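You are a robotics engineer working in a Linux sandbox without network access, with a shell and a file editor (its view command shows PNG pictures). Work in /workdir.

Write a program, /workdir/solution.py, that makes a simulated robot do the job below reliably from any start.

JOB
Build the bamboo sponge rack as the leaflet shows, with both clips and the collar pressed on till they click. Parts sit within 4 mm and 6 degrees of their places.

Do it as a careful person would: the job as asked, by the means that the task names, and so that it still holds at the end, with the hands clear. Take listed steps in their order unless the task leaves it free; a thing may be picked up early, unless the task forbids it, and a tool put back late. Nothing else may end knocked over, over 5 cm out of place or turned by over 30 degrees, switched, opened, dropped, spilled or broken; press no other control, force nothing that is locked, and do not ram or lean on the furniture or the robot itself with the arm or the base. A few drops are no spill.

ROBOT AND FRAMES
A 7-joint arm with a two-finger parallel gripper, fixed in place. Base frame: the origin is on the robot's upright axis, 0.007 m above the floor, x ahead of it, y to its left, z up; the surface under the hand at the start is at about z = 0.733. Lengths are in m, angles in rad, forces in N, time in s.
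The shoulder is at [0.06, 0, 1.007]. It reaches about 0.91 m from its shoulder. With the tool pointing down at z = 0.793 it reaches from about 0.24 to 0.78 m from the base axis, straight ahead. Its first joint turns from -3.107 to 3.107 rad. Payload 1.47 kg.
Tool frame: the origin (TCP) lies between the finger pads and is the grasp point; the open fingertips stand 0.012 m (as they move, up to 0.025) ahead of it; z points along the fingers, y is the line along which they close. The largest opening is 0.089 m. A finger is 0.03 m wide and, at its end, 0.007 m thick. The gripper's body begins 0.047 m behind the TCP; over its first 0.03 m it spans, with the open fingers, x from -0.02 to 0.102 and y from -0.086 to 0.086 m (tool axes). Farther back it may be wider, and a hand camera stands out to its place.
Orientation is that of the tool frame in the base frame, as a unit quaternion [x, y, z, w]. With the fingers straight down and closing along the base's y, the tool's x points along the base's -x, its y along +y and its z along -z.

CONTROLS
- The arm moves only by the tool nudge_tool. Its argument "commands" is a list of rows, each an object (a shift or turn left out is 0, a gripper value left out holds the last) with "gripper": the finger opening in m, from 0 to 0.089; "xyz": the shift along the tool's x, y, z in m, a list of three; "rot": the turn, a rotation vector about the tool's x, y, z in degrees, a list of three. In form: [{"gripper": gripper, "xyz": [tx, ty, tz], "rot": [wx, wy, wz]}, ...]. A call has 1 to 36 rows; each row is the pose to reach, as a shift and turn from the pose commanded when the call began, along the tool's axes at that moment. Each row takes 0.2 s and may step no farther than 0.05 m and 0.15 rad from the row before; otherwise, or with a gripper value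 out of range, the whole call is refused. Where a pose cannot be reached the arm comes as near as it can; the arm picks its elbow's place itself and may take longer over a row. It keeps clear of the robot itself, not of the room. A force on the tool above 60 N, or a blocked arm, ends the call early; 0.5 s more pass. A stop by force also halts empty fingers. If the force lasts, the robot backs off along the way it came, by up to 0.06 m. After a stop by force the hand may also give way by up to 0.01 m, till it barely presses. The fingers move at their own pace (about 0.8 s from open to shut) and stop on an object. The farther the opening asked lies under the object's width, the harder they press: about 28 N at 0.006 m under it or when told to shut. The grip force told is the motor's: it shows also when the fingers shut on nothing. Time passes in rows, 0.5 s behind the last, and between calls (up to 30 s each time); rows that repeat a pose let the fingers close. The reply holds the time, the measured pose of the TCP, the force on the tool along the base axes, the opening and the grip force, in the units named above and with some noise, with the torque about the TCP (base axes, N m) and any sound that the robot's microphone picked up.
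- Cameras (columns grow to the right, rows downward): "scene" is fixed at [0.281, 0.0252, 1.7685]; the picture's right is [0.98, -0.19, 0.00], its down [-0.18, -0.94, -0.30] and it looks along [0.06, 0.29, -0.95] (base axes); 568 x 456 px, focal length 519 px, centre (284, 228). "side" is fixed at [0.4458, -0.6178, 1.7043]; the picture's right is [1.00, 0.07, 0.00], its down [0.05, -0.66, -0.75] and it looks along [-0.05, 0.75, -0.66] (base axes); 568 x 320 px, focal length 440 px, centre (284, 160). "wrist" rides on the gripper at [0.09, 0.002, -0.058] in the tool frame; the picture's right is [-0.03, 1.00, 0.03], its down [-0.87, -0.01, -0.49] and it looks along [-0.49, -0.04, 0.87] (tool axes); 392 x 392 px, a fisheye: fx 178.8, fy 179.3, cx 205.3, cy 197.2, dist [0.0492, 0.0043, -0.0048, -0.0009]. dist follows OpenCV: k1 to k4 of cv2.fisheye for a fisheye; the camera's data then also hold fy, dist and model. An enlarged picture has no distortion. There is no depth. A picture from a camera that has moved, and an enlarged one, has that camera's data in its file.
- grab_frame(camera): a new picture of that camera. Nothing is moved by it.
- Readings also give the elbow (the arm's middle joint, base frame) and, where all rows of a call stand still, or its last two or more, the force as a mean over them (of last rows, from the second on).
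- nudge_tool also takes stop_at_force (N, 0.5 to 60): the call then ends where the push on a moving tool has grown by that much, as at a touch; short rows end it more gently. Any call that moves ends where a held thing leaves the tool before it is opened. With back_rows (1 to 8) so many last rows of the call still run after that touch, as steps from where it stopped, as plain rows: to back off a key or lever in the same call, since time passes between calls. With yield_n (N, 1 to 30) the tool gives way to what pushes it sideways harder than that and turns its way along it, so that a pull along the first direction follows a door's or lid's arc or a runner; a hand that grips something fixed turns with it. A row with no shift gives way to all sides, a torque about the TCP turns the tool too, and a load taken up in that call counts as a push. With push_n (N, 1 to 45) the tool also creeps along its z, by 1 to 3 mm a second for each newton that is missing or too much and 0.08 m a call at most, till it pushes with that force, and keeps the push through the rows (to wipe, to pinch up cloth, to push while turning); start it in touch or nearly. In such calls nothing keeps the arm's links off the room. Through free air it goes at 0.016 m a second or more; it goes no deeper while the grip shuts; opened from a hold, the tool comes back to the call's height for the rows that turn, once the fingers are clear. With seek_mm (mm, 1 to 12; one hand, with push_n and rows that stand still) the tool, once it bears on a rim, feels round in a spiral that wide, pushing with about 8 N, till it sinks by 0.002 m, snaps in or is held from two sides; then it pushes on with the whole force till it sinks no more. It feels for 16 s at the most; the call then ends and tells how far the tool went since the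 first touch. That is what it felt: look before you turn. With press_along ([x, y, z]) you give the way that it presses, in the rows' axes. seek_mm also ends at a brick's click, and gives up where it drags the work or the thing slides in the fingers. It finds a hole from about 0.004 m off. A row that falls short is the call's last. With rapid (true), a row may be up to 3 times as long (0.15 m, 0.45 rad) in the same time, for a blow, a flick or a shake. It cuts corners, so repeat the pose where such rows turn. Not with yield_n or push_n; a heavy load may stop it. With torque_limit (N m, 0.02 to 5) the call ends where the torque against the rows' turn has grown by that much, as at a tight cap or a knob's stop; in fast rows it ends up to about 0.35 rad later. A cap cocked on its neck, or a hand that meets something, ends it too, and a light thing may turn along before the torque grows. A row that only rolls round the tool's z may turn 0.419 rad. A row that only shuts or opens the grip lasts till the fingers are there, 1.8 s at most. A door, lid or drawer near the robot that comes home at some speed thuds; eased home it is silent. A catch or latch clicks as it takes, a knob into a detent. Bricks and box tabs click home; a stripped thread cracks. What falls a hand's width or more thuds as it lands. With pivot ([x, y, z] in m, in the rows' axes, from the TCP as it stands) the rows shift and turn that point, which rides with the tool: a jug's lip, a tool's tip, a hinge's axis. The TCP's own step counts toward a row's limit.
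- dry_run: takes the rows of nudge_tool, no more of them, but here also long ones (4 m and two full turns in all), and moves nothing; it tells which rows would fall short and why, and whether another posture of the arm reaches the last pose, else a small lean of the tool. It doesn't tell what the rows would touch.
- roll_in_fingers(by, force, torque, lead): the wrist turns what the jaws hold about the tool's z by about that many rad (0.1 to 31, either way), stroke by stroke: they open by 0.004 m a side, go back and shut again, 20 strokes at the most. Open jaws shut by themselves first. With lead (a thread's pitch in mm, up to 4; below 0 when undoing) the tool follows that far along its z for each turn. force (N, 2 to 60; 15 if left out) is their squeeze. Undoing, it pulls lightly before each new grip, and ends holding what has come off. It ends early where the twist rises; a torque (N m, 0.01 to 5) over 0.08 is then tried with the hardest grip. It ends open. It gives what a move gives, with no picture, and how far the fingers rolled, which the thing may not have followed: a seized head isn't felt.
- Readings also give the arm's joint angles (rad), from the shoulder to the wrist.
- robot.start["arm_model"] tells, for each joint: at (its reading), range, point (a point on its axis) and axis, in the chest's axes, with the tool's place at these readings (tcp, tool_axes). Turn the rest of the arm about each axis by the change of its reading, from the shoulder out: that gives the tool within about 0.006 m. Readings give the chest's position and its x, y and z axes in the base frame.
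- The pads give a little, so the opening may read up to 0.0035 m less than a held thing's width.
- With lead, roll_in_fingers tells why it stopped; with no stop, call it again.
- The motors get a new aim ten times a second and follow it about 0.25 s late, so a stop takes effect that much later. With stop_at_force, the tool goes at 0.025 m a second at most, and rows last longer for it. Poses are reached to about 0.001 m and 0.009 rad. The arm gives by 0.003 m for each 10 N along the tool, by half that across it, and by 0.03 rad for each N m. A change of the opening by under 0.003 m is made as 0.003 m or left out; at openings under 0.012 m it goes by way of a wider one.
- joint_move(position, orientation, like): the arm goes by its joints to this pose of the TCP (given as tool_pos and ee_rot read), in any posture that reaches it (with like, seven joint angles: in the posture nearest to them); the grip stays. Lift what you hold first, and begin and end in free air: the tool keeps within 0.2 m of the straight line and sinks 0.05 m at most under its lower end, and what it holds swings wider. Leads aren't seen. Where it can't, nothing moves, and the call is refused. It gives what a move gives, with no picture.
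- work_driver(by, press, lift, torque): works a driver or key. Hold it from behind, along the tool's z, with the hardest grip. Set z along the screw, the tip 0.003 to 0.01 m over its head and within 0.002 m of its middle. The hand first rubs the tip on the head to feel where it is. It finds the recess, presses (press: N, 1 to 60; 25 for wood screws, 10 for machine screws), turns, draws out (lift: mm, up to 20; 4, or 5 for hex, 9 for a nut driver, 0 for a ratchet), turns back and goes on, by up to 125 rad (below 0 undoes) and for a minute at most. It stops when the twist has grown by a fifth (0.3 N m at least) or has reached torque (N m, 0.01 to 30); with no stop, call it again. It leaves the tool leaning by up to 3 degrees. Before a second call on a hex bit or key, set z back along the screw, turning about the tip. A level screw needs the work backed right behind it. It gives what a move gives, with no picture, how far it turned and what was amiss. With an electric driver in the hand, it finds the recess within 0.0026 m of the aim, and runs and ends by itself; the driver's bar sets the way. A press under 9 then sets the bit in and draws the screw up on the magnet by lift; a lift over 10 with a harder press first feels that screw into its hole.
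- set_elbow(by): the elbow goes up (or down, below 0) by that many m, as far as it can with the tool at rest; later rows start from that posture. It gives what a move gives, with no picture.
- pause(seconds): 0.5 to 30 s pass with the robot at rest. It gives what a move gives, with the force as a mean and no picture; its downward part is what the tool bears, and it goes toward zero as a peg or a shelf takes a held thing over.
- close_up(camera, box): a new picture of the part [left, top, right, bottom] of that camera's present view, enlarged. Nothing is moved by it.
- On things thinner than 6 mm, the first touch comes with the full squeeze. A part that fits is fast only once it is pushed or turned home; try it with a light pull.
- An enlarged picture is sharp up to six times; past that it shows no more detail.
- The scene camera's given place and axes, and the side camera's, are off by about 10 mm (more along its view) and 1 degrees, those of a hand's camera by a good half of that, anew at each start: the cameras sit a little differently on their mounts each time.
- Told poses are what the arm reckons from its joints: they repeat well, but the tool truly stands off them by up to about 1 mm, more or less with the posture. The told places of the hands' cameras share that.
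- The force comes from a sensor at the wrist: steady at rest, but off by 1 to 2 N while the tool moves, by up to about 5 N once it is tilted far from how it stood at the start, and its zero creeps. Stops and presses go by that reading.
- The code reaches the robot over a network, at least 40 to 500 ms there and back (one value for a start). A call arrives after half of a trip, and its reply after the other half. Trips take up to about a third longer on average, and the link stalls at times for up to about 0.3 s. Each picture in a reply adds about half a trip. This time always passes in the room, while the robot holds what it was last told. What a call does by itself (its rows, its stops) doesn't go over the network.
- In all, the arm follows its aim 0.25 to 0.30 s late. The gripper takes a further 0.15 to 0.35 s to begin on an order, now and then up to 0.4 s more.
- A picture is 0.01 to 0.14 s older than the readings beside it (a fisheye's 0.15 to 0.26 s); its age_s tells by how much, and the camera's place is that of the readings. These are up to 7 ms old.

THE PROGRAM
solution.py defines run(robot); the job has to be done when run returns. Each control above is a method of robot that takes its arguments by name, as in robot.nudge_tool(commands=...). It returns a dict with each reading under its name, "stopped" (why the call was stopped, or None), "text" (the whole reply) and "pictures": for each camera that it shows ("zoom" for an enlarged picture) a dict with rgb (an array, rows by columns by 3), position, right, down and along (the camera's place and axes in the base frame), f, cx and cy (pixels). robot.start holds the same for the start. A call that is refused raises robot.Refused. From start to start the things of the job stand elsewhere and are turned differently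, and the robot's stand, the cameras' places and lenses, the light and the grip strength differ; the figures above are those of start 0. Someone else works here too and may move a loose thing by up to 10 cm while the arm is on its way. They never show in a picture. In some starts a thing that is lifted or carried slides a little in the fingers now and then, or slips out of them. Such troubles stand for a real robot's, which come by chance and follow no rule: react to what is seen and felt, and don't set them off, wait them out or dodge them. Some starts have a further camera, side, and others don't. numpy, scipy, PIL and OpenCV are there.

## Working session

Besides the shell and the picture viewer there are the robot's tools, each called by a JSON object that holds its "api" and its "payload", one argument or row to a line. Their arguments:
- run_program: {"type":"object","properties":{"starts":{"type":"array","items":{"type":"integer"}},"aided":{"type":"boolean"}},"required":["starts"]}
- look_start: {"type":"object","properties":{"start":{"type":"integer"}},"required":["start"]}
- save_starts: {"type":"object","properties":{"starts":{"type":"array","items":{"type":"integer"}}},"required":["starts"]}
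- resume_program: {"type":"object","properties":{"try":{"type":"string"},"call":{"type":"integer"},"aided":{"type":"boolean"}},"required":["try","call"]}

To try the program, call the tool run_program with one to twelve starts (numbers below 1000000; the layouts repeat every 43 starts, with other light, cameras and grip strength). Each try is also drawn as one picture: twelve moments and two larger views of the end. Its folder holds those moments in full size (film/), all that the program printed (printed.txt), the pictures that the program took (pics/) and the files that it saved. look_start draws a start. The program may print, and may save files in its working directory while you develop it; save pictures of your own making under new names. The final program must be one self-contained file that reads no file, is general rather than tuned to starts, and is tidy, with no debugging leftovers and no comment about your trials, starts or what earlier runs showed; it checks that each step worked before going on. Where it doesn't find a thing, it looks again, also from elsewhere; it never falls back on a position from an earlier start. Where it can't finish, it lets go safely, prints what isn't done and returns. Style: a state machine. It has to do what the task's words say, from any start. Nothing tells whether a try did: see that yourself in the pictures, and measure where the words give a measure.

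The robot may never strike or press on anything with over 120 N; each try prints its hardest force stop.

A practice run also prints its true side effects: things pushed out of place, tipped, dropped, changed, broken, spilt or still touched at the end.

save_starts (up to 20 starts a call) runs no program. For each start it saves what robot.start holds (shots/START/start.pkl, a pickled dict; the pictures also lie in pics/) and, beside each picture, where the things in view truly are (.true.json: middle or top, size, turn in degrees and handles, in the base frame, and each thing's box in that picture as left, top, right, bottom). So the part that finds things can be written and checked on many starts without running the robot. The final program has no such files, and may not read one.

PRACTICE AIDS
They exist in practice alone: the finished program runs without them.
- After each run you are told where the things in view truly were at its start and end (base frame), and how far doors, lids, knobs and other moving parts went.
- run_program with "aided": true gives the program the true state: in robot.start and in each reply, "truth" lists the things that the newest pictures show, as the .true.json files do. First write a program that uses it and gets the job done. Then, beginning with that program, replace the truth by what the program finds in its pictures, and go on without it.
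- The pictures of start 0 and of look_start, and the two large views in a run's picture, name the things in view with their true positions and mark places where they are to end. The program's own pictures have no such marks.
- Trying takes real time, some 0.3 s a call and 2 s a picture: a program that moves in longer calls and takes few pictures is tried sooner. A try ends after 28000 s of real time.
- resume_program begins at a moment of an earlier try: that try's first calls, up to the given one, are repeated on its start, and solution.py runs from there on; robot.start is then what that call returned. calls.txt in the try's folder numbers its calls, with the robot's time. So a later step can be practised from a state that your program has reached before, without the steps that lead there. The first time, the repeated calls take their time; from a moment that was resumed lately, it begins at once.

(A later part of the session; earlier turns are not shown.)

```bash
cd /workdir && ls -la && cat build.sh && wc -l src/*.py
```

```text
total 140
drwxr-xr-x  8 agent agent  4096 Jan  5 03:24 .
drwxr-xr-x 22 root  root   4096 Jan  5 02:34 ..
drwxr-xr-x  2 agent agent  4096 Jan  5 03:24 __pycache__
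-rwxr-xr-x  1 agent agent   136 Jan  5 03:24 build.sh
-rw-r--r--  1 agent agent   944 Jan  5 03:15 cal16.pkl
-rw-r--r--  1 agent agent  4292 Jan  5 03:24 dev_collect.py
-rw-r--r--  1 agent agent  1555 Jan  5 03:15 m1.py
-rw-r--r--  1 agent agent   767 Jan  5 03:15 m2.py
-rw-r--r--  1 agent agent  3730 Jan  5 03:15 m3.py
-rw-r--r--  1 agent agent  1180 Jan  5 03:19 m4.py
-rw-r--r--  1 agent agent  2503 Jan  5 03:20 m5.py
-rw-r--r--  1 agent agent  3241 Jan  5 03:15 meas.py
-rw-r--r--  1 agent agent   735 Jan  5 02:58 mont.py
drwxr-xr-x  2 agent agent  4096 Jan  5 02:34 pics
-rw-r--r--  1 agent agent  1022 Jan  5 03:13 rect.py
drwxr-xr-x  8 agent agent  4096 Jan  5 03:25 runs
drwxr-xr-x 42 agent agent  4096 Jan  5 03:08 shots
-rw-r--r--  1 agent agent 48312 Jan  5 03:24 solution.py
drwxr-xr-x  2 agent agent  4096 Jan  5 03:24 src
drwxr-xr-x  3 agent agent  4096 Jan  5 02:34 start0
-rw-r--r--  1 agent agent  1777 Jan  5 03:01 tab.py
-rw-r--r--  1 agent agent  3076 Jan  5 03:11 xp.py
#!/bin/bash
cd /workdir; cat src/*.py > solution.py
if [ "$1" = dev ]; then cat $2 >> solution.py; fi
python3 -m py_compile solution.py
  225 src/a_head.py
  186 src/b_parts.py
  146 src/c_fit.py
   58 src/d_kin.py
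  161 src/e_arm.py
  137 src/f_find.py
  913 total
```

```bash
cd /workdir && cat src/a_head.py src/b_parts.py
```

```text
"""Builds the bamboo sponge rack: end panels, slats, rail, clips, holders, collar.

Parts are found and followed by fitting their edge models to close-ups of the scene and wrist
cameras. Poses are 4x4 matrices in the robot's base frame. The rack's frame lies under the middle
of its base, x toward the two rings, y toward the leaflet.
"""
import itertools
from collections import namedtuple

import cv2
import numpy as np
from scipy.optimize import least_squares
from scipy.spatial.transform import Rotation

MM = 0.001
X, Y, Z = np.eye(3)


# ------------------------------------------------------------------------------------------ poses

def pose(position=(0, 0, 0), turn=(0, 0, 0)):
    """A pose from a position and a rotation vector or matrix."""
    out = np.eye(4)
    turn = np.array(turn, float)
    out[:3, :3] = turn if turn.ndim == 2 else cv2.Rodrigues(turn)[0]
    out[:3, 3] = position
    return out


def inverse(frame):
    return pose(-frame[:3, :3].T @ frame[:3, 3], frame[:3, :3].T)


def carry(frame, points):
    return np.asarray(points) @ frame[:3, :3].T + frame[:3, 3]


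def shifted(frame, shift):
    return pose(shift) @ frame


def turn_of(frame):
    return Rotation.from_matrix(frame[..., :3, :3]).as_rotvec()


def unit(vector):
    return vector / np.maximum(np.linalg.norm(vector, axis=-1, keepdims=True), 1e-12)


def angle_between(a, b):
    return float(np.arccos(np.clip(unit(a) @ unit(b), -1, 1)))


def turn_onto(a, b):
    """The shortest rotation vector that takes direction a to direction b."""
    return unit(np.cross(a, b)) * angle_between(a, b)


def turned(frame, turn, about=None):
    """The pose turned about a point, by default its own origin."""
    about = frame[:3, 3] if about is None else about
    return pose(about, turn) @ pose(-about) @ frame


def distance(a, b):
    return float(np.linalg.norm(a[:3, 3] - b[:3, 3]))


# ----------------------------------------------------------------------------------------- shapes

class Solid:
    """A union of boxes, for sight lines and clearances."""

    def __init__(self, frames, halves):
        self.frames = np.array(frames, float).reshape(-1, 4, 4)
        self.halves = np.array(halves, float).reshape(-1, 3)

    @staticmethod
    def of_corners(corners):
        corners = np.array(corners, float)
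        return Solid([pose(c.mean(0)) for c in corners], np.abs(corners[:, 1] - corners[:, 0]) / 2)

    @staticmethod
    def union(solids):
        solids = [Solid([], []), *solids]
        return Solid(np.concatenate([s.frames for s in solids]), np.concatenate([s.halves for s in solids]))

    def at(self, frame):
        return Solid(frame @ self.frames, self.halves)

    def _local(self, points):
        frames = self.frames.astype(np.float32)
        return frames[:, :3, :3].transpose(0, 2, 1) @ (points.T.astype(np.float32) - frames[:, :3, 3:])

    def hides(self, points, eye):
        """Which of the points cannot be seen from the eye."""
        if not len(points):
            return np.zeros(0, bool)
        rays, centres = unit(points - eye), self.frames[:, :3, 3] - eye
        aim = unit(rays.mean(0))
        size = np.linalg.norm(self.halves, axis=1) / np.maximum(np.linalg.norm(centres, axis=1), 1e-6)
        cone = np.linalg.norm(rays - aim, axis=1).max() + np.where(size < 0.7, 1.1 * size, 2)
        between = np.linalg.norm(unit(centres) - aim, axis=1) < cone
        boxes = Solid(self.frames[between], self.halves[between])
        start = boxes._local(points - 0.6 * MM * rays)
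        way = boxes._local(eye[None]) - start
        way[way == 0] = 1e-9
        half = np.maximum(boxes.halves - 0.1 * MM, 0).astype(np.float32)[:, :, None]
        middle, spread = -start / way, half / np.abs(way)
        enter, leave = (middle - spread).max(1), (middle + spread).min(1)
        return ((enter < leave) & (leave > 0) & (leave < 1)).any(0)

    def gaps(self, points):
        """Each point's distance from the solid, negative inside."""
        over = np.abs(self._local(points)) - self.halves.astype(np.float32)[:, :, None]
        gaps = np.sqrt((np.maximum(over, 0) ** 2).sum(1)) + np.minimum(over.max(1), 0)
        return gaps.min(0, initial=1.0)

    def corners(self):
        signs = np.array(list(itertools.product((-1, 1), repeat=3)))
        local = self.halves[:, None] * signs
        return (local @ self.frames[:, :3, :3].transpose(0, 2, 1) + self.frames[:, None, :3, 3]).reshape(-1, 3)

    def gap(self, points, limit=0.02):
        """The least distance of any of the points, told up to the limit."""
        corners = self.corners()
        near = ((points > corners.min(0) - limit) & (points < corners.max(0) + limit)).all(1)
        return float(self.gaps(points[near]).min(initial=limit))

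    def cloud(self, step):
        """Points all over the boxes' faces."""
        out = []
        for frame, half in zip(self.frames, self.halves):
            ticks = [np.linspace(-1, 1, 2 + int(2 * h / step)) for h in half]
            grid = np.stack(np.meshgrid(*ticks), -1).reshape(-1, 3)
            out.append(carry(frame, grid[np.abs(grid).max(1) == 1] * half))
        return np.concatenate(out)


NOTHING = Solid([], [])


class Shape:
    """A thing's edges and volume. It is drawn in millimetres; `done` scales it to metres."""

    def __init__(self, step=3.0):
        self.step = step
        self._rows, self._frames, self._halves, self._walls = [], [], [], []

    def line(self, a, b, normal, other):
        count = max(1, int(np.linalg.norm(b - a) / self.step + 0.37))
        for k in range(count):
            self._rows.append([a + (b - a) * (k + 0.5) / count, unit(b - a), normal, other])

    def prism(self, outline, low, high, axes=(X, Y, Z), caps=(-1, 1)):
        """The edges of an anticlockwise outline drawn out along the third axis."""
        u, v, w = axes
        corners = [a * u + b * v for a, b in outline]
        sides = [unit(b - a) for a, b in zip(corners, corners[1:] + corners[:1])]
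        normals = [(side @ v) * u - (side @ u) * v for side in sides]
        for k, (a, b) in enumerate(zip(corners, corners[1:] + corners[:1])):
            for cap in caps:
                level = (high if cap > 0 else low) * w
                self.line(a + level, b + level, normals[k], cap * w)
            if normals[k] @ normals[k - 1] < 0.85:
                self.line(a + low * w, a + high * w, normals[k], normals[k - 1])

    def fill(self, a, b, frame=np.eye(4)):
        self._frames.append(frame @ pose(np.add(a, b) / 2))
        self._halves.append(np.abs(np.subtract(b, a)) / 2)

    def block(self, a, b):
        self.prism([(a[0], a[1]), (b[0], a[1]), (b[0], b[1]), (a[0], b[1])], a[2], b[2])
        self.fill(a, b)

    def lathe(self, profile, frame=np.eye(4)):
        """The rims and outer walls of an anticlockwise (radius, height) profile turned about z."""
        profile = np.array(profile, float)
        normals = unit(np.diff(profile, axis=0))[:, ::-1] * [1, -1]
        for k, (radius, height) in enumerate(profile[1:-1], 1):
            count = 4 * max(4, int(1.6 * radius / self.step))
            for angle in np.arange(count) * 2 * np.pi / count:
                out, along, up = (frame @ pose(turn=angle * Z))[:3, :3].T
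                faces = [n[0] * out + n[1] * up for n in normals[k - 1:k + 1]]
                self._rows.append([frame[:3, 3] + radius * out + height * up, along, *faces])
        for (radius, low), (_, high), normal in zip(profile, profile[1:], normals):
            if normal[0] > 0.999:
                count = max(2, int((high - low) / self.step + 0.37))
                for height in low + (high - low) * (np.arange(count) + 0.5) / count:
                    self._walls += [[*carry(frame, height * Z), side * radius, *frame[:3, 2]] for side in (-1, 1)]

    def fill_tube(self, inner, outer, low, high, frame=np.eye(4)):
        for angle in np.arange(16) * np.pi / 8:
            self.fill((inner, -0.19 * outer, low), (0.98 * outer, 0.19 * outer, high), frame @ pose(turn=angle * Z))

    def fill_rod(self, radius, low, high, frame=np.eye(4)):
        a, b = radius * np.cos(np.pi / 8), radius * np.sin(np.pi / 8)
        for angle in np.arange(4) * np.pi / 4:
            self.fill((-a, -b, low), (a, b, high), frame @ pose(turn=angle * Z))

    def done(self, scale):
        size = scale * MM
        self.points, self.tangents, *self.faces = np.array(self._rows).transpose(1, 0, 2)
        self.points = self.points * size
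        self.walls = np.array(self._walls).reshape(-1, 7) * ([size] * 4 + [1] * 3)
        self.solid = Solid(self._frames, np.array(self._halves) * size)
        self.solid.frames[:, :3, 3] *= size
        self.corners = self.solid.corners()
        return self

    def edges_from(self, eye):
        """Points and directions of the edges and outlines that show from an eye in the shape's frame."""
        sight = unit(eye - self.points)
        facing = np.maximum(*[(face * sight).sum(1) for face in self.faces]) > 0.03
        centre, radius, axis = self.walls[:, :3], self.walls[:, 3:4], self.walls[:, 4:]
        across = np.cross(axis, eye - centre)
        ratio = np.clip(radius / np.maximum(np.linalg.norm(across, axis=1, keepdims=True), 1e-9), -1, 1)
        outline = centre + radius * (ratio * np.cross(unit(across), axis) + np.sqrt(1 - ratio ** 2) * unit(across))
        beside = np.abs(ratio[:, 0]) < 0.8
        points = np.concatenate([self.points[facing], outline[beside]])
        tangents = np.concatenate([self.tangents[facing], axis[beside]])
        shown = ~self.solid.hides(points, eye) & (np.abs((tangents * unit(eye - points)).sum(1)) < 0.97)
        return points[shown], tangents[shown]


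# ------------------------------------------------------------------------------------------ parts
# Sizes are in millimetres at scale 1; the scale is measured. A part's origin is its middle.

SLOTS = (-127.7, 42.3)
RINGS = ((112.4, 43.0), (112.4, -43.0))
PLATE, BOARD = 14.0, 12.0
NOTCHES = (18.0, -10.0, -38.0, -66.0)
FORK = 58.9
CLIP_DEPTH = 8.0


def base_shape():
    shape = Shape(4.0)
    outline = [(143.5 * sx + 11.2 * np.cos(t), 78.4 * sy + 11.2 * np.sin(t))
               for quarter, (sx, sy) in enumerate([(1, 1), (-1, 1), (-1, -1), (1, -1)])
               for t in (quarter + np.linspace(0, 1, 5)) * np.pi / 2]
    shape.prism(outline, 0, PLATE - 0.2, caps=(1,))
    shape.fill((-151, -86, 0), (151, 86, PLATE - 0.2))
    for x, side in itertools.product(SLOTS, (-1, 1)):
        wall = [(5.5, PLATE), (10.3, PLATE), (10.3, 31.8), (5.5, 30.6)]
        shape.prism([(side * x + u, z) for u, z in wall], -83.6, 83.6, (side * X, Z, Y))
        shape.fill((x + side * 5.5, -83.6, PLATE), (x + side * 10.3, 83.6, 30.6))
        end = [(78.4, PLATE), (83.6, PLATE), (83.6, 31.8), (78.4, 30.6)]
        shape.prism(end, x - 5.5, x + 5.5, (side * Y, Z, X), caps=())
        shape.fill((x - 5.5, side * 78.4, PLATE), (x + 5.5, side * 83.6, 30.6))
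    for x, y in RINGS:
        ring = [(40, PLATE), (30, PLATE), (30, 25.4), (25.6, 25.2), (25.6, PLATE), (0, PLATE)]
        shape.lathe(ring, pose((x, y, 0)))
        shape.fill_tube(25.6, 30, PLATE, 25.2, pose((x, y, 0)))
    return shape


def board_shape():
    shape = Shape(6.0)
    shape.block((-390, -140.5, -BOARD), (390, 159.5, 0))
    stands = [(-195 - 42 * k, 9.5, 8, 7) for k in range(4)]
    stands += [(-363, 9.5, 9.5, 10), (195, 60, 8.5, 15), (245, 60, 8.5, 15)]
    for (x, y, apart, height), side, end in itertools.product(stands, (-1, 1), (-50, 50)):
        shape.block((x + side * apart - 2.8, y + end - 8, 0), (x + side * apart + 2.8, y + end + 8, height))
    return shape


def leaflet_shape():
    """The leaning card with its ruled lines; the origin is the middle of its lower edge."""
    shape = Shape(8.0)
    face = pose(turn=np.radians(55) * X)
    up, normal = face[:3, 1], face[:3, 2]
    for x in (-210, 210):
        shape.line(x * X, x * X + 322 * up, normal, normal)
    for height in (0, 322):
        shape.line(height * up - 210 * X, height * up + 210 * X, normal, normal)
    shape.fill((-210, 0, -12), (210, 322, 0), face)
    return shape


def panel_shape():
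    shape = Shape(3.0)
    outline = [(-77.8, -70), (77.8, -70), (77.8, 68), (76, 69.9), (FORK + 8.3, 69.9), (FORK + 6.5, 68),
               (FORK + 6.5, 49), (FORK - 6.5, 49), (FORK - 6.5, 68), (FORK - 8.3, 69.9), (40, 69.9), (40, -20.2)]
    for y in NOTCHES:
        outline += [(y + 6.9, -20.2), (y + 4.9, -22.2), (y + 4.9, -28.2),
                    (y - 4.9, -28.2), (y - 4.9, -22.2), (y - 6.9, -20.2)]
        shape.fill((-5, y + 5.9, -28.2), (5, y + 22.1, -20.2))
    shape.prism(outline + [(-77.8, -20.2)], -5, 5, (Y, Z, X))
    shape.fill((-5, -77.8, -28.2), (5, -71.9, -20.2))
    shape.fill((-5, -77.8, -70), (5, 77.8, -28.2))
    shape.fill((-5, 40, -28.2), (5, 77.8, 49))
    shape.fill((-5, 40, 49), (5, FORK - 6.5, 69))
    shape.fill((-5, FORK + 6.5, 49), (5, 77.8, 69))
    return shape


def slat_shape():
    shape = Shape(3.0)
    outline = [(-102.9, -11)]
    for x in (-85, 85):
        outline += [(x - 7.8, -11), (x - 5.8, -9), (x - 5.8, -3), (x + 5.8, -3), (x + 5.8, -9), (x + 7.8, -11)]
        shape.fill((x * 1.08, -4.4, -11), (x * 1.21, 4.4, -3))
    shape.prism(outline + [(102.9, -11), (102.9, 11), (-102.9, 11)], -4.4, 4.4, (X, Z, Y))
    shape.fill((-102.9, -4.4, -3), (102.9, 4.4, 11))
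    shape.fill((-78.2, -4.4, -11), (78.2, 4.4, -2))
    return shape


def rail_shape():
    shape = Shape(3.0)
    along = pose(turn=np.pi / 2 * Y)
    shape.lathe([(0, -104.5), (8.9, -104.5), (8.9, -96), (6, -96), (6, 96), (8.9, 96), (8.9, 104.5), (0, 104.5)], along)
    for radius, low, high in ((6, -96, 96), (8.9, -104.5, -96), (8.9, 96, 104.5)):
        shape.fill_rod(radius, low, high, along)
    return shape


def clip_shape():
    shape = Shape(2.0)
    roof = CLIP_DEPTH - 8
    for x, y, top in ((9.15, 23.05, 7.7), (5.4, 19.4, roof)):
        shape.prism([(-x, -y), (x, -y), (x, y), (-x, y)], -7.9, top)
    shape.fill((-9.15, -23.05, roof), (9.15, 23.05, 7.7))
    for side in (-1, 1):
        shape.fill((side * 5.4, -23.05, -7.9), (side * 9.15, 23.05, roof + 1))
        shape.fill((-9.15, side * 19.4, -7.9), (9.15, side * 23.05, roof + 1))
    return shape


def holder_shape(height):
    shape = Shape(2.5)
    top = height / 2
    shape.lathe([(0, 0.5 - top), (25.05, 0.5 - top), (25.05, top - 0.2), (21.6, top - 0.8), (21.6, 0)])
    shape.fill_tube(21.6, 25.05, 0.5 - top, top - 0.8)
    shape.fill_rod(23, 0.5 - top, 4 - top)
    return shape


def collar_shape():
    shape = Shape(2.5)
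    shape.lathe([(13, 0), (13, -8.7), (20.7, -8.7), (20.7, -1), (25.4, -1), (25.4, 9), (16, 9), (13, 6), (13, 0)])
    shape.fill_tube(16, 25.4, -1, 9)
    shape.fill_tube(13, 20.7, -8.7, 6)
    return shape


Pinch = namedtuple("Pinch", "point axis width cost")
Pinch.__doc__ = "Where the fingers can close on a part, along which axis, and how much worse than the best it is."
Rest = namedtuple("Rest", "turn span")
Rest.__doc__ = "A way that a part can lie: its turn from upright, and the degrees of yaw after which it looks the same."

QUARTER = np.pi / 2
AROUND = [np.cos(a) * X + np.sin(a) * Y for a in np.radians(np.arange(0, 180, 15))]
ROUND_RESTS = [Rest(0 * X, 1), Rest(0.44 * X, 360), Rest(QUARTER * X, 180)]


class Kind:
    """All that is known of one sort of part."""

    def __init__(self, name, shape, tint, rests, pinches, bite, entry, same_after=None, spin=None, clicks=False):
        self.name, self.shape, self.tint, self.rests, self.pinches = name, shape, tint, rests, pinches
        self.bite = bite * MM       # how far the fingertips reach past the pinched point
        self.entry = entry * MM     # how far it slides into its seat
        self.spin = spin            # the axis of a round part
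        self.clicks = clicks
        self.likes = [pose(turn=np.radians(a) * Z) for a in range(0, 360, same_after or 360)]
        self.radius = float(np.linalg.norm(shape.corners, axis=1).max())
        self.cloud = shape.solid.cloud(0.005)


def catalogue(scale):
    def pinch(point, axis, width, cost=0.0):
        return Pinch(np.multiply(point, scale * MM), axis, width * scale * MM, cost)

    spots = (0, -20, 20, -40, 40, -60, 60)
    kinds = [
        Kind("end panel", panel_shape().done(scale), "wood",
             [Rest(0 * X, 360), Rest(QUARTER * Y, 360), Rest(-QUARTER * Y, 360)],
             [pinch((0, FORK, 50), X, 10), pinch((0, 10, -35), X, 10, 2), pinch((0, FORK, 5), Y, 38, 3),
              pinch((0, FORK, 35), Y, 38, 3.5)], bite=12, entry=18),
        Kind("brush holder", holder_shape(95).done(scale), "white", ROUND_RESTS,
             [pinch(z * Z, axis, 50, cost) for axis in AROUND for z, cost in ((30, 0), (5, 1))],
             bite=12, entry=12, same_after=30, spin=Z),
        Kind("scourer holder", holder_shape(42).done(scale), "teal", ROUND_RESTS,
             [pinch(7 * Z, axis, 50) for axis in AROUND], bite=11, entry=12, same_after=30, spin=Z),
        Kind("brush collar", collar_shape().done(scale), "teal", ROUND_RESTS,
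             [pinch(4 * Z, axis, 51) for axis in AROUND], bite=5, entry=8, same_after=30, spin=Z, clicks=True),
        Kind("rail clip", clip_shape().done(scale), "teal", [Rest(0 * X, 180), Rest(QUARTER * Y, 180)],
             [pinch(0 * Z, X, 18.8), pinch(0 * Z, Y, 46.8, 0.5)],
             bite=5, entry=CLIP_DEPTH, same_after=180, clicks=True),
        Kind("slat", slat_shape().done(scale), "wood", [Rest(0 * X, 180), Rest(QUARTER * X, 180)],
             [pinch((x, 0, 2), Y, 9, (x / 40) ** 2) for x in spots]
             + [pinch(x * X, Z, 22, 1 + (x / 80) ** 2) for x in spots], bite=7, entry=16, same_after=180),
        Kind("cloth rail", rail_shape().done(scale), "metal", [Rest(0 * X, 180)],
             [pinch(x * X, Y, 12, (x / 25) ** 2) for x in spots], bite=6, entry=21, same_after=180, spin=X),
    ]
    return {kind.name: kind for kind in kinds}


class Part:
    """One part: where it was last seen (None while it is lost), and the seat that it has been put in."""

    def __init__(self, kind):
        self.kind, self.pose, self.seat = kind, None, None

    @property
    def solid(self):
        return self.kind.shape.solid.at(self.pose)
```

```bash
cd /workdir && cat src/c_fit.py src/d_kin.py
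```

```text
# ----------------------------------------------------------------------------------- edge fitting

def camera_pose(picture):
    axes = np.array([picture["right"], picture["down"], picture["along"]]).T
    return pose(picture["position"], Rotation.from_matrix(axes).as_matrix())


class View:
    """An undistorted picture, its camera and its colour gradients."""

    def __init__(self, picture, camera, blind=NOTHING):
        self.camera, self.blind = camera, blind
        self.rgb = np.ascontiguousarray(picture["rgb"])
        self.focal = float(picture["f"])
        self.centre = np.array([picture["cx"], picture["cy"]]) - 0.5
        self.tones = cv2.GaussianBlur(np.log(self.rgb.astype(np.float32) + 0.25 * self.rgb.mean()), (0, 0), 0.8)
        self.tones = self.tones.astype(np.float32)
        self.slopes = [cv2.Sobel(self.tones, -1, 1 - k, k, scale=1 / 8) for k in (0, 1)]
        self.faint = 0.003 + 1.5 * float(np.median(np.linalg.norm(self.slopes[0][::3, ::3], axis=2)))
        self._tints = {}

    @property
    def eye(self):
        return self.camera[:3, 3]

    def pixels(self, in_camera):
        return in_camera[..., :2] / np.maximum(in_camera[..., 2:], 1e-4) * self.focal + self.centre

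    def project(self, points):
        return self.pixels(carry(inverse(self.camera), points))

    def holds(self, pixels, margin=3):
        return ((pixels > margin) & (pixels < np.array(self.rgb.shape[1::-1]) - 1 - margin)).all(-1)

    def tinted(self, tint):
        """How well each pixel's colour suits the tint, from 0 to 1."""
        if tint not in self._tints:
            red, green, blue = cv2.split(np.log(cv2.blur(self.rgb, (3, 3)).astype(np.float32) + 4))
            warmth, tealness = red - blue, np.minimum(green, blue + 0.1) - red
            plain = 0.45 - np.maximum(warmth, 2 * tealness)
            margin = {"teal": tealness - 0.2, "wood": warmth - 0.3, "white": plain, "metal": plain + 0.1,
                      "dark": np.minimum(plain, np.percentile(green, 85) - green - 0.15)}[tint]
            self._tints[tint] = np.clip(0.5 + margin / 0.2, 0, 1).astype(np.float32)
        return self._tints[tint]

    def edges_near(self, pixels, normals, reach, count):
        """Offsets along the normals, and strengths from 0 to 1, of the clearest edges about each pixel."""
        steps = np.arange(-reach - 1, reach + 2)
        normals = normals.astype(np.float32)[:, None]
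        along = normals[..., ::-1] * np.float32([-1, 1])
        line = (pixels[:, None] + steps[:, None] * normals).astype(np.float32)
        du, dv = [sum(cv2.remap(slope, line + k * along, None, cv2.INTER_LINEAR) for k in (-1.5, 0, 1.5)) / 3
                  for slope in self.slopes]
        rise = np.linalg.norm(du * normals[..., :1] + dv * normals[..., 1:], axis=2)
        skew = np.linalg.norm(du * along[..., :1] + dv * along[..., 1:], axis=2)[:, 1:-1]
        before, here, after = rise[:, :-2], rise[:, 1:-1], rise[:, 2:]
        clear = np.where((here > before) & (here >= after), np.maximum(here - 1.5 * skew - 0.5 * self.faint, 0), 0)
        offsets = steps[1:-1] + 0.5 * (after - before) / np.maximum(2 * here - before - after, 1e-6)
        best = np.argsort(-clear, axis=1)[:, :count]
        clear = np.take_along_axis(clear, best, 1)
        offsets = np.where(clear > 0, np.take_along_axis(offsets, best, 1), 0)
        return offsets.astype(np.float32), (clear / (clear + self.faint)).astype(np.float32)


Sight = namedtuple("Sight", "view shape in_camera screen")
Sight.__doc__ = "A shape in a view: in_camera(values) gives its pose there, and screen is what may hide it."
Fit = namedtuple("Fit", "values support count spread supports")


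def edge_samples(sight, values, spread):
    """The visible edge points' pixels, normals, pixels per metre and normal shifts per spread of each value."""
    view, frame = sight.view, sight.in_camera(values)
    points, tangents = sight.shape.edges_from(np.linalg.inv(frame)[:3, 3])
    local = carry(frame, points)
    shown = view.holds(view.pixels(local)) & (local[:, 2] > 0.015)
    shown[shown] = ~Solid.union([sight.screen, view.blind]).hides(carry(view.camera, local[shown]), view.eye)
    points, local = points[shown], local[shown]
    pixels = view.pixels(local)
    normals = unit(view.pixels(carry(frame, points + 1e-4 * tangents[shown])) - pixels)[:, ::-1] * [1, -1]
    moved = [view.pixels(carry(sight.in_camera(values + 0.001 * step), points)) for step in np.diag(spread)]
    return pixels, normals, view.focal / local[:, 2], 1000 * ((np.array(moved) - pixels) * normals).sum(2).T


def settle(starts, prior, shifts, offsets, strengths, widths, weight):
    """Lets each start slide onto the nearest edges while their pull narrows; gives the ends and their hits."""
    shifts = shifts.astype(np.float32)
    for width in widths:
        width = width.astype(np.float32)
        misses = offsets - (starts.astype(np.float32) @ shifts.T)[..., None]
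        pulls = strengths * np.exp(-0.5 * np.minimum((misses / width[:, None]) ** 2, 50))
        shares = pulls / (pulls.sum(2, keepdims=True) + 0.15) * (weight / width ** 2)[:, None]
        firmness = (shifts.T * shares.sum(2)[:, None]).astype(float) @ shifts + np.eye(len(prior))
        drive = (shares * misses).sum(2) @ shifts + prior - starts
        starts = starts + np.linalg.solve(firmness, drive[..., None])[..., 0]
    return starts, pulls.max(2), firmness


def fit_edges(sights, spread, tries=24):
    """The values, about zero within their spread, at which the shapes' edges lie on those of the pictures."""
    spread = np.asarray(spread, float)
    values = np.zeros(len(spread))
    for share in ((1.0, 0.2, 0.0) if tries else (0.0, 0.0)):
        found, owners = [], []
        for number, sight in enumerate(sights):
            pixels, normals, zoom, shifts = edge_samples(sight, values, spread)
            if len(pixels) < 4:
                continue
            some = slice(None, None, 1 + len(pixels) // 200 if share else 1)
            doubt = share * np.linalg.norm(shifts[some], axis=1)
            reach = int(np.clip(2.2 * np.percentile(doubt, 90) + 1.2 * MM * np.median(zoom), 4, 70))
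            edges = sight.view.edges_near(pixels[some], normals[some], reach, 6 if share else 3)
            found.append((shifts[some], *edges, zoom[some], doubt))
            owners += [number] * len(doubt)
        if len(owners) < 12:
            return Fit(values, 0.0, 0, spread, np.zeros(len(sights)))
        shifts, offsets, strengths, zoom, doubt = map(np.concatenate, zip(*found))
        narrow = np.maximum(0.7, 0.25 * MM * zoom)
        wide = np.maximum(2 * narrow, 0.4 * doubt)
        widths = [wide * (narrow / wide) ** min(1, k / 7) for k in range(10)]
        starts = share * np.random.default_rng(0).normal(size=(max(1, int(tries * share ** 0.5)), len(spread)))
        starts[0] = 0
        prior = -values / spread
        ends, hits, firmness = settle(starts, prior, shifts, offsets, strengths, widths, 0.5)
        best = np.argmax(hits.mean(1) - 0.002 * ((ends - prior) ** 2).sum(1))
        values = values + ends[best] * spread
    counts = np.bincount(owners, minlength=len(sights))
    supports = np.bincount(owners, hits[best], len(sights)) / np.maximum(counts, 1)
    left = spread * np.sqrt(np.diag(np.linalg.inv(firmness[best])))
    return Fit(values, float(hits[best].mean()), len(owners), left, supports)


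def fit_pose(shape, guess, views, spread, screen=NOTHING, shifts=np.eye(3), turns=None, pivot=None, tries=24):
    """Fits a pose. The spread is that of three shifts and three turns, by default about the shape's own axes."""
    turns = guess[:3, :3] if turns is None else turns

    def moved(values):
        return shifted(turned(guess, turns @ values[3:], pivot), shifts @ values[:3])

    def seen_from(view):
        front = inverse(view.camera)
        return lambda values: front @ moved(values)

    fit = fit_edges([Sight(view, shape, seen_from(view), screen) for view in views], spread, tries)
    return moved(fit.values), fit


# ------------------------------------------------------------------------------------- kinematics

class Kinematics:
    """Forward and inverse kinematics, for many postures at once."""

    def __init__(self, start):
        model = start["arm_model"]
        self.home = np.array(model["at"])
        self.limits = np.array(model["range"])
        self.axes = unit(np.array(model["axis"]))
        self.points = np.array(model["point"]) + start["chest position"]
        self.shoulder = self.points[0]
        axes = Rotation.from_matrix(np.array(model["tool_axes"]).T).as_matrix()
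        self.tool = pose(np.add(model["tcp"], start["chest position"]), axes)
        self.skews = np.array([np.cross(np.eye(3), axis) for axis in self.axes])

    def forward(self, joints):
        """Tool poses, and each joint's axis and a point on it."""
        frames = np.tile(np.eye(4), (len(joints), 1, 1))
        step = frames.copy()
        axes, points = [], []
        for angles, axis, point, skew in zip(joints.T[..., None, None] - self.home[:, None, None, None],
                                             self.axes, self.points, self.skews):
            axes.append(frames[:, :3, :3] @ axis)
            points.append(frames[:, :3, :3] @ point + frames[:, :3, 3])
            step[:, :3, :3] = np.eye(3) + np.sin(angles) * skew + (1 - np.cos(angles)) * (skew @ skew)
            step[:, :3, 3] = point - step[:, :3, :3] @ point
            frames = frames @ step
        return frames @ self.tool, np.stack(axes, 1), np.stack(points, 1)

    def follow(self, goals, joints, rounds=14):
        """The postures near the given ones that reach the goals, and their room to any limit (-1: no reach)."""
        joints = np.array(np.broadcast_to(joints, (len(goals), 7)))
        for _ in range(rounds):
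            tools, axes, points = self.forward(joints)
            miss = np.c_[goals[:, :3, 3] - tools[:, :3, 3],
                         0.3 * turn_of(goals[:, :3, :3] @ tools[:, :3, :3].transpose(0, 2, 1))]
            rates = np.concatenate([np.cross(axes, tools[:, None, :3, 3] - points), 0.3 * axes], 2)
            rates[:, 2] = 0
            step = (rates @ np.linalg.solve(rates.transpose(0, 2, 1) @ rates + 1e-4 * np.eye(6), miss[..., None]))[..., 0]
            joints += step / np.maximum(1, np.abs(step).max(1, keepdims=True) / 0.5)
            joints[:, 3] = np.maximum(joints[:, 3], 0.4)
        room = np.minimum(joints - self.limits[:, 0], self.limits[:, 1] - joints).min(1)
        room = np.minimum(room, joints[:, 3] - 0.4)
        return joints, np.where(np.linalg.norm(miss, axis=1) < MM, room, -1)

    def solve(self, goals, swivel=0.0):
        """Elbow-up postures for the goals, and their room to any limit."""
        wrist = goals[:, :3, 3] - 0.25 * goals[:, :3, 2] - self.shoulder
        joints = np.tile([0, 0.4, swivel, 1.6, 0, 1.1, 0], (len(goals), 1))
        joints[:, 0] = np.arctan2(wrist[:, 1], wrist[:, 0]) - 0.7 * swivel
        rest = self.forward(joints)[0][:, :3, :3].transpose(0, 2, 1) @ goals[:, :3, :3]
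        joints[:, 6] = np.arctan2(rest[:, 1, 0] - rest[:, 0, 1], rest[:, 0, 0] + rest[:, 1, 1])
        joints = self.follow(goals, joints)[0]
        joints[:, ::2] = (joints[:, ::2] + np.pi) % (2 * np.pi) - np.pi
        return self.follow(goals, joints, 3)
```

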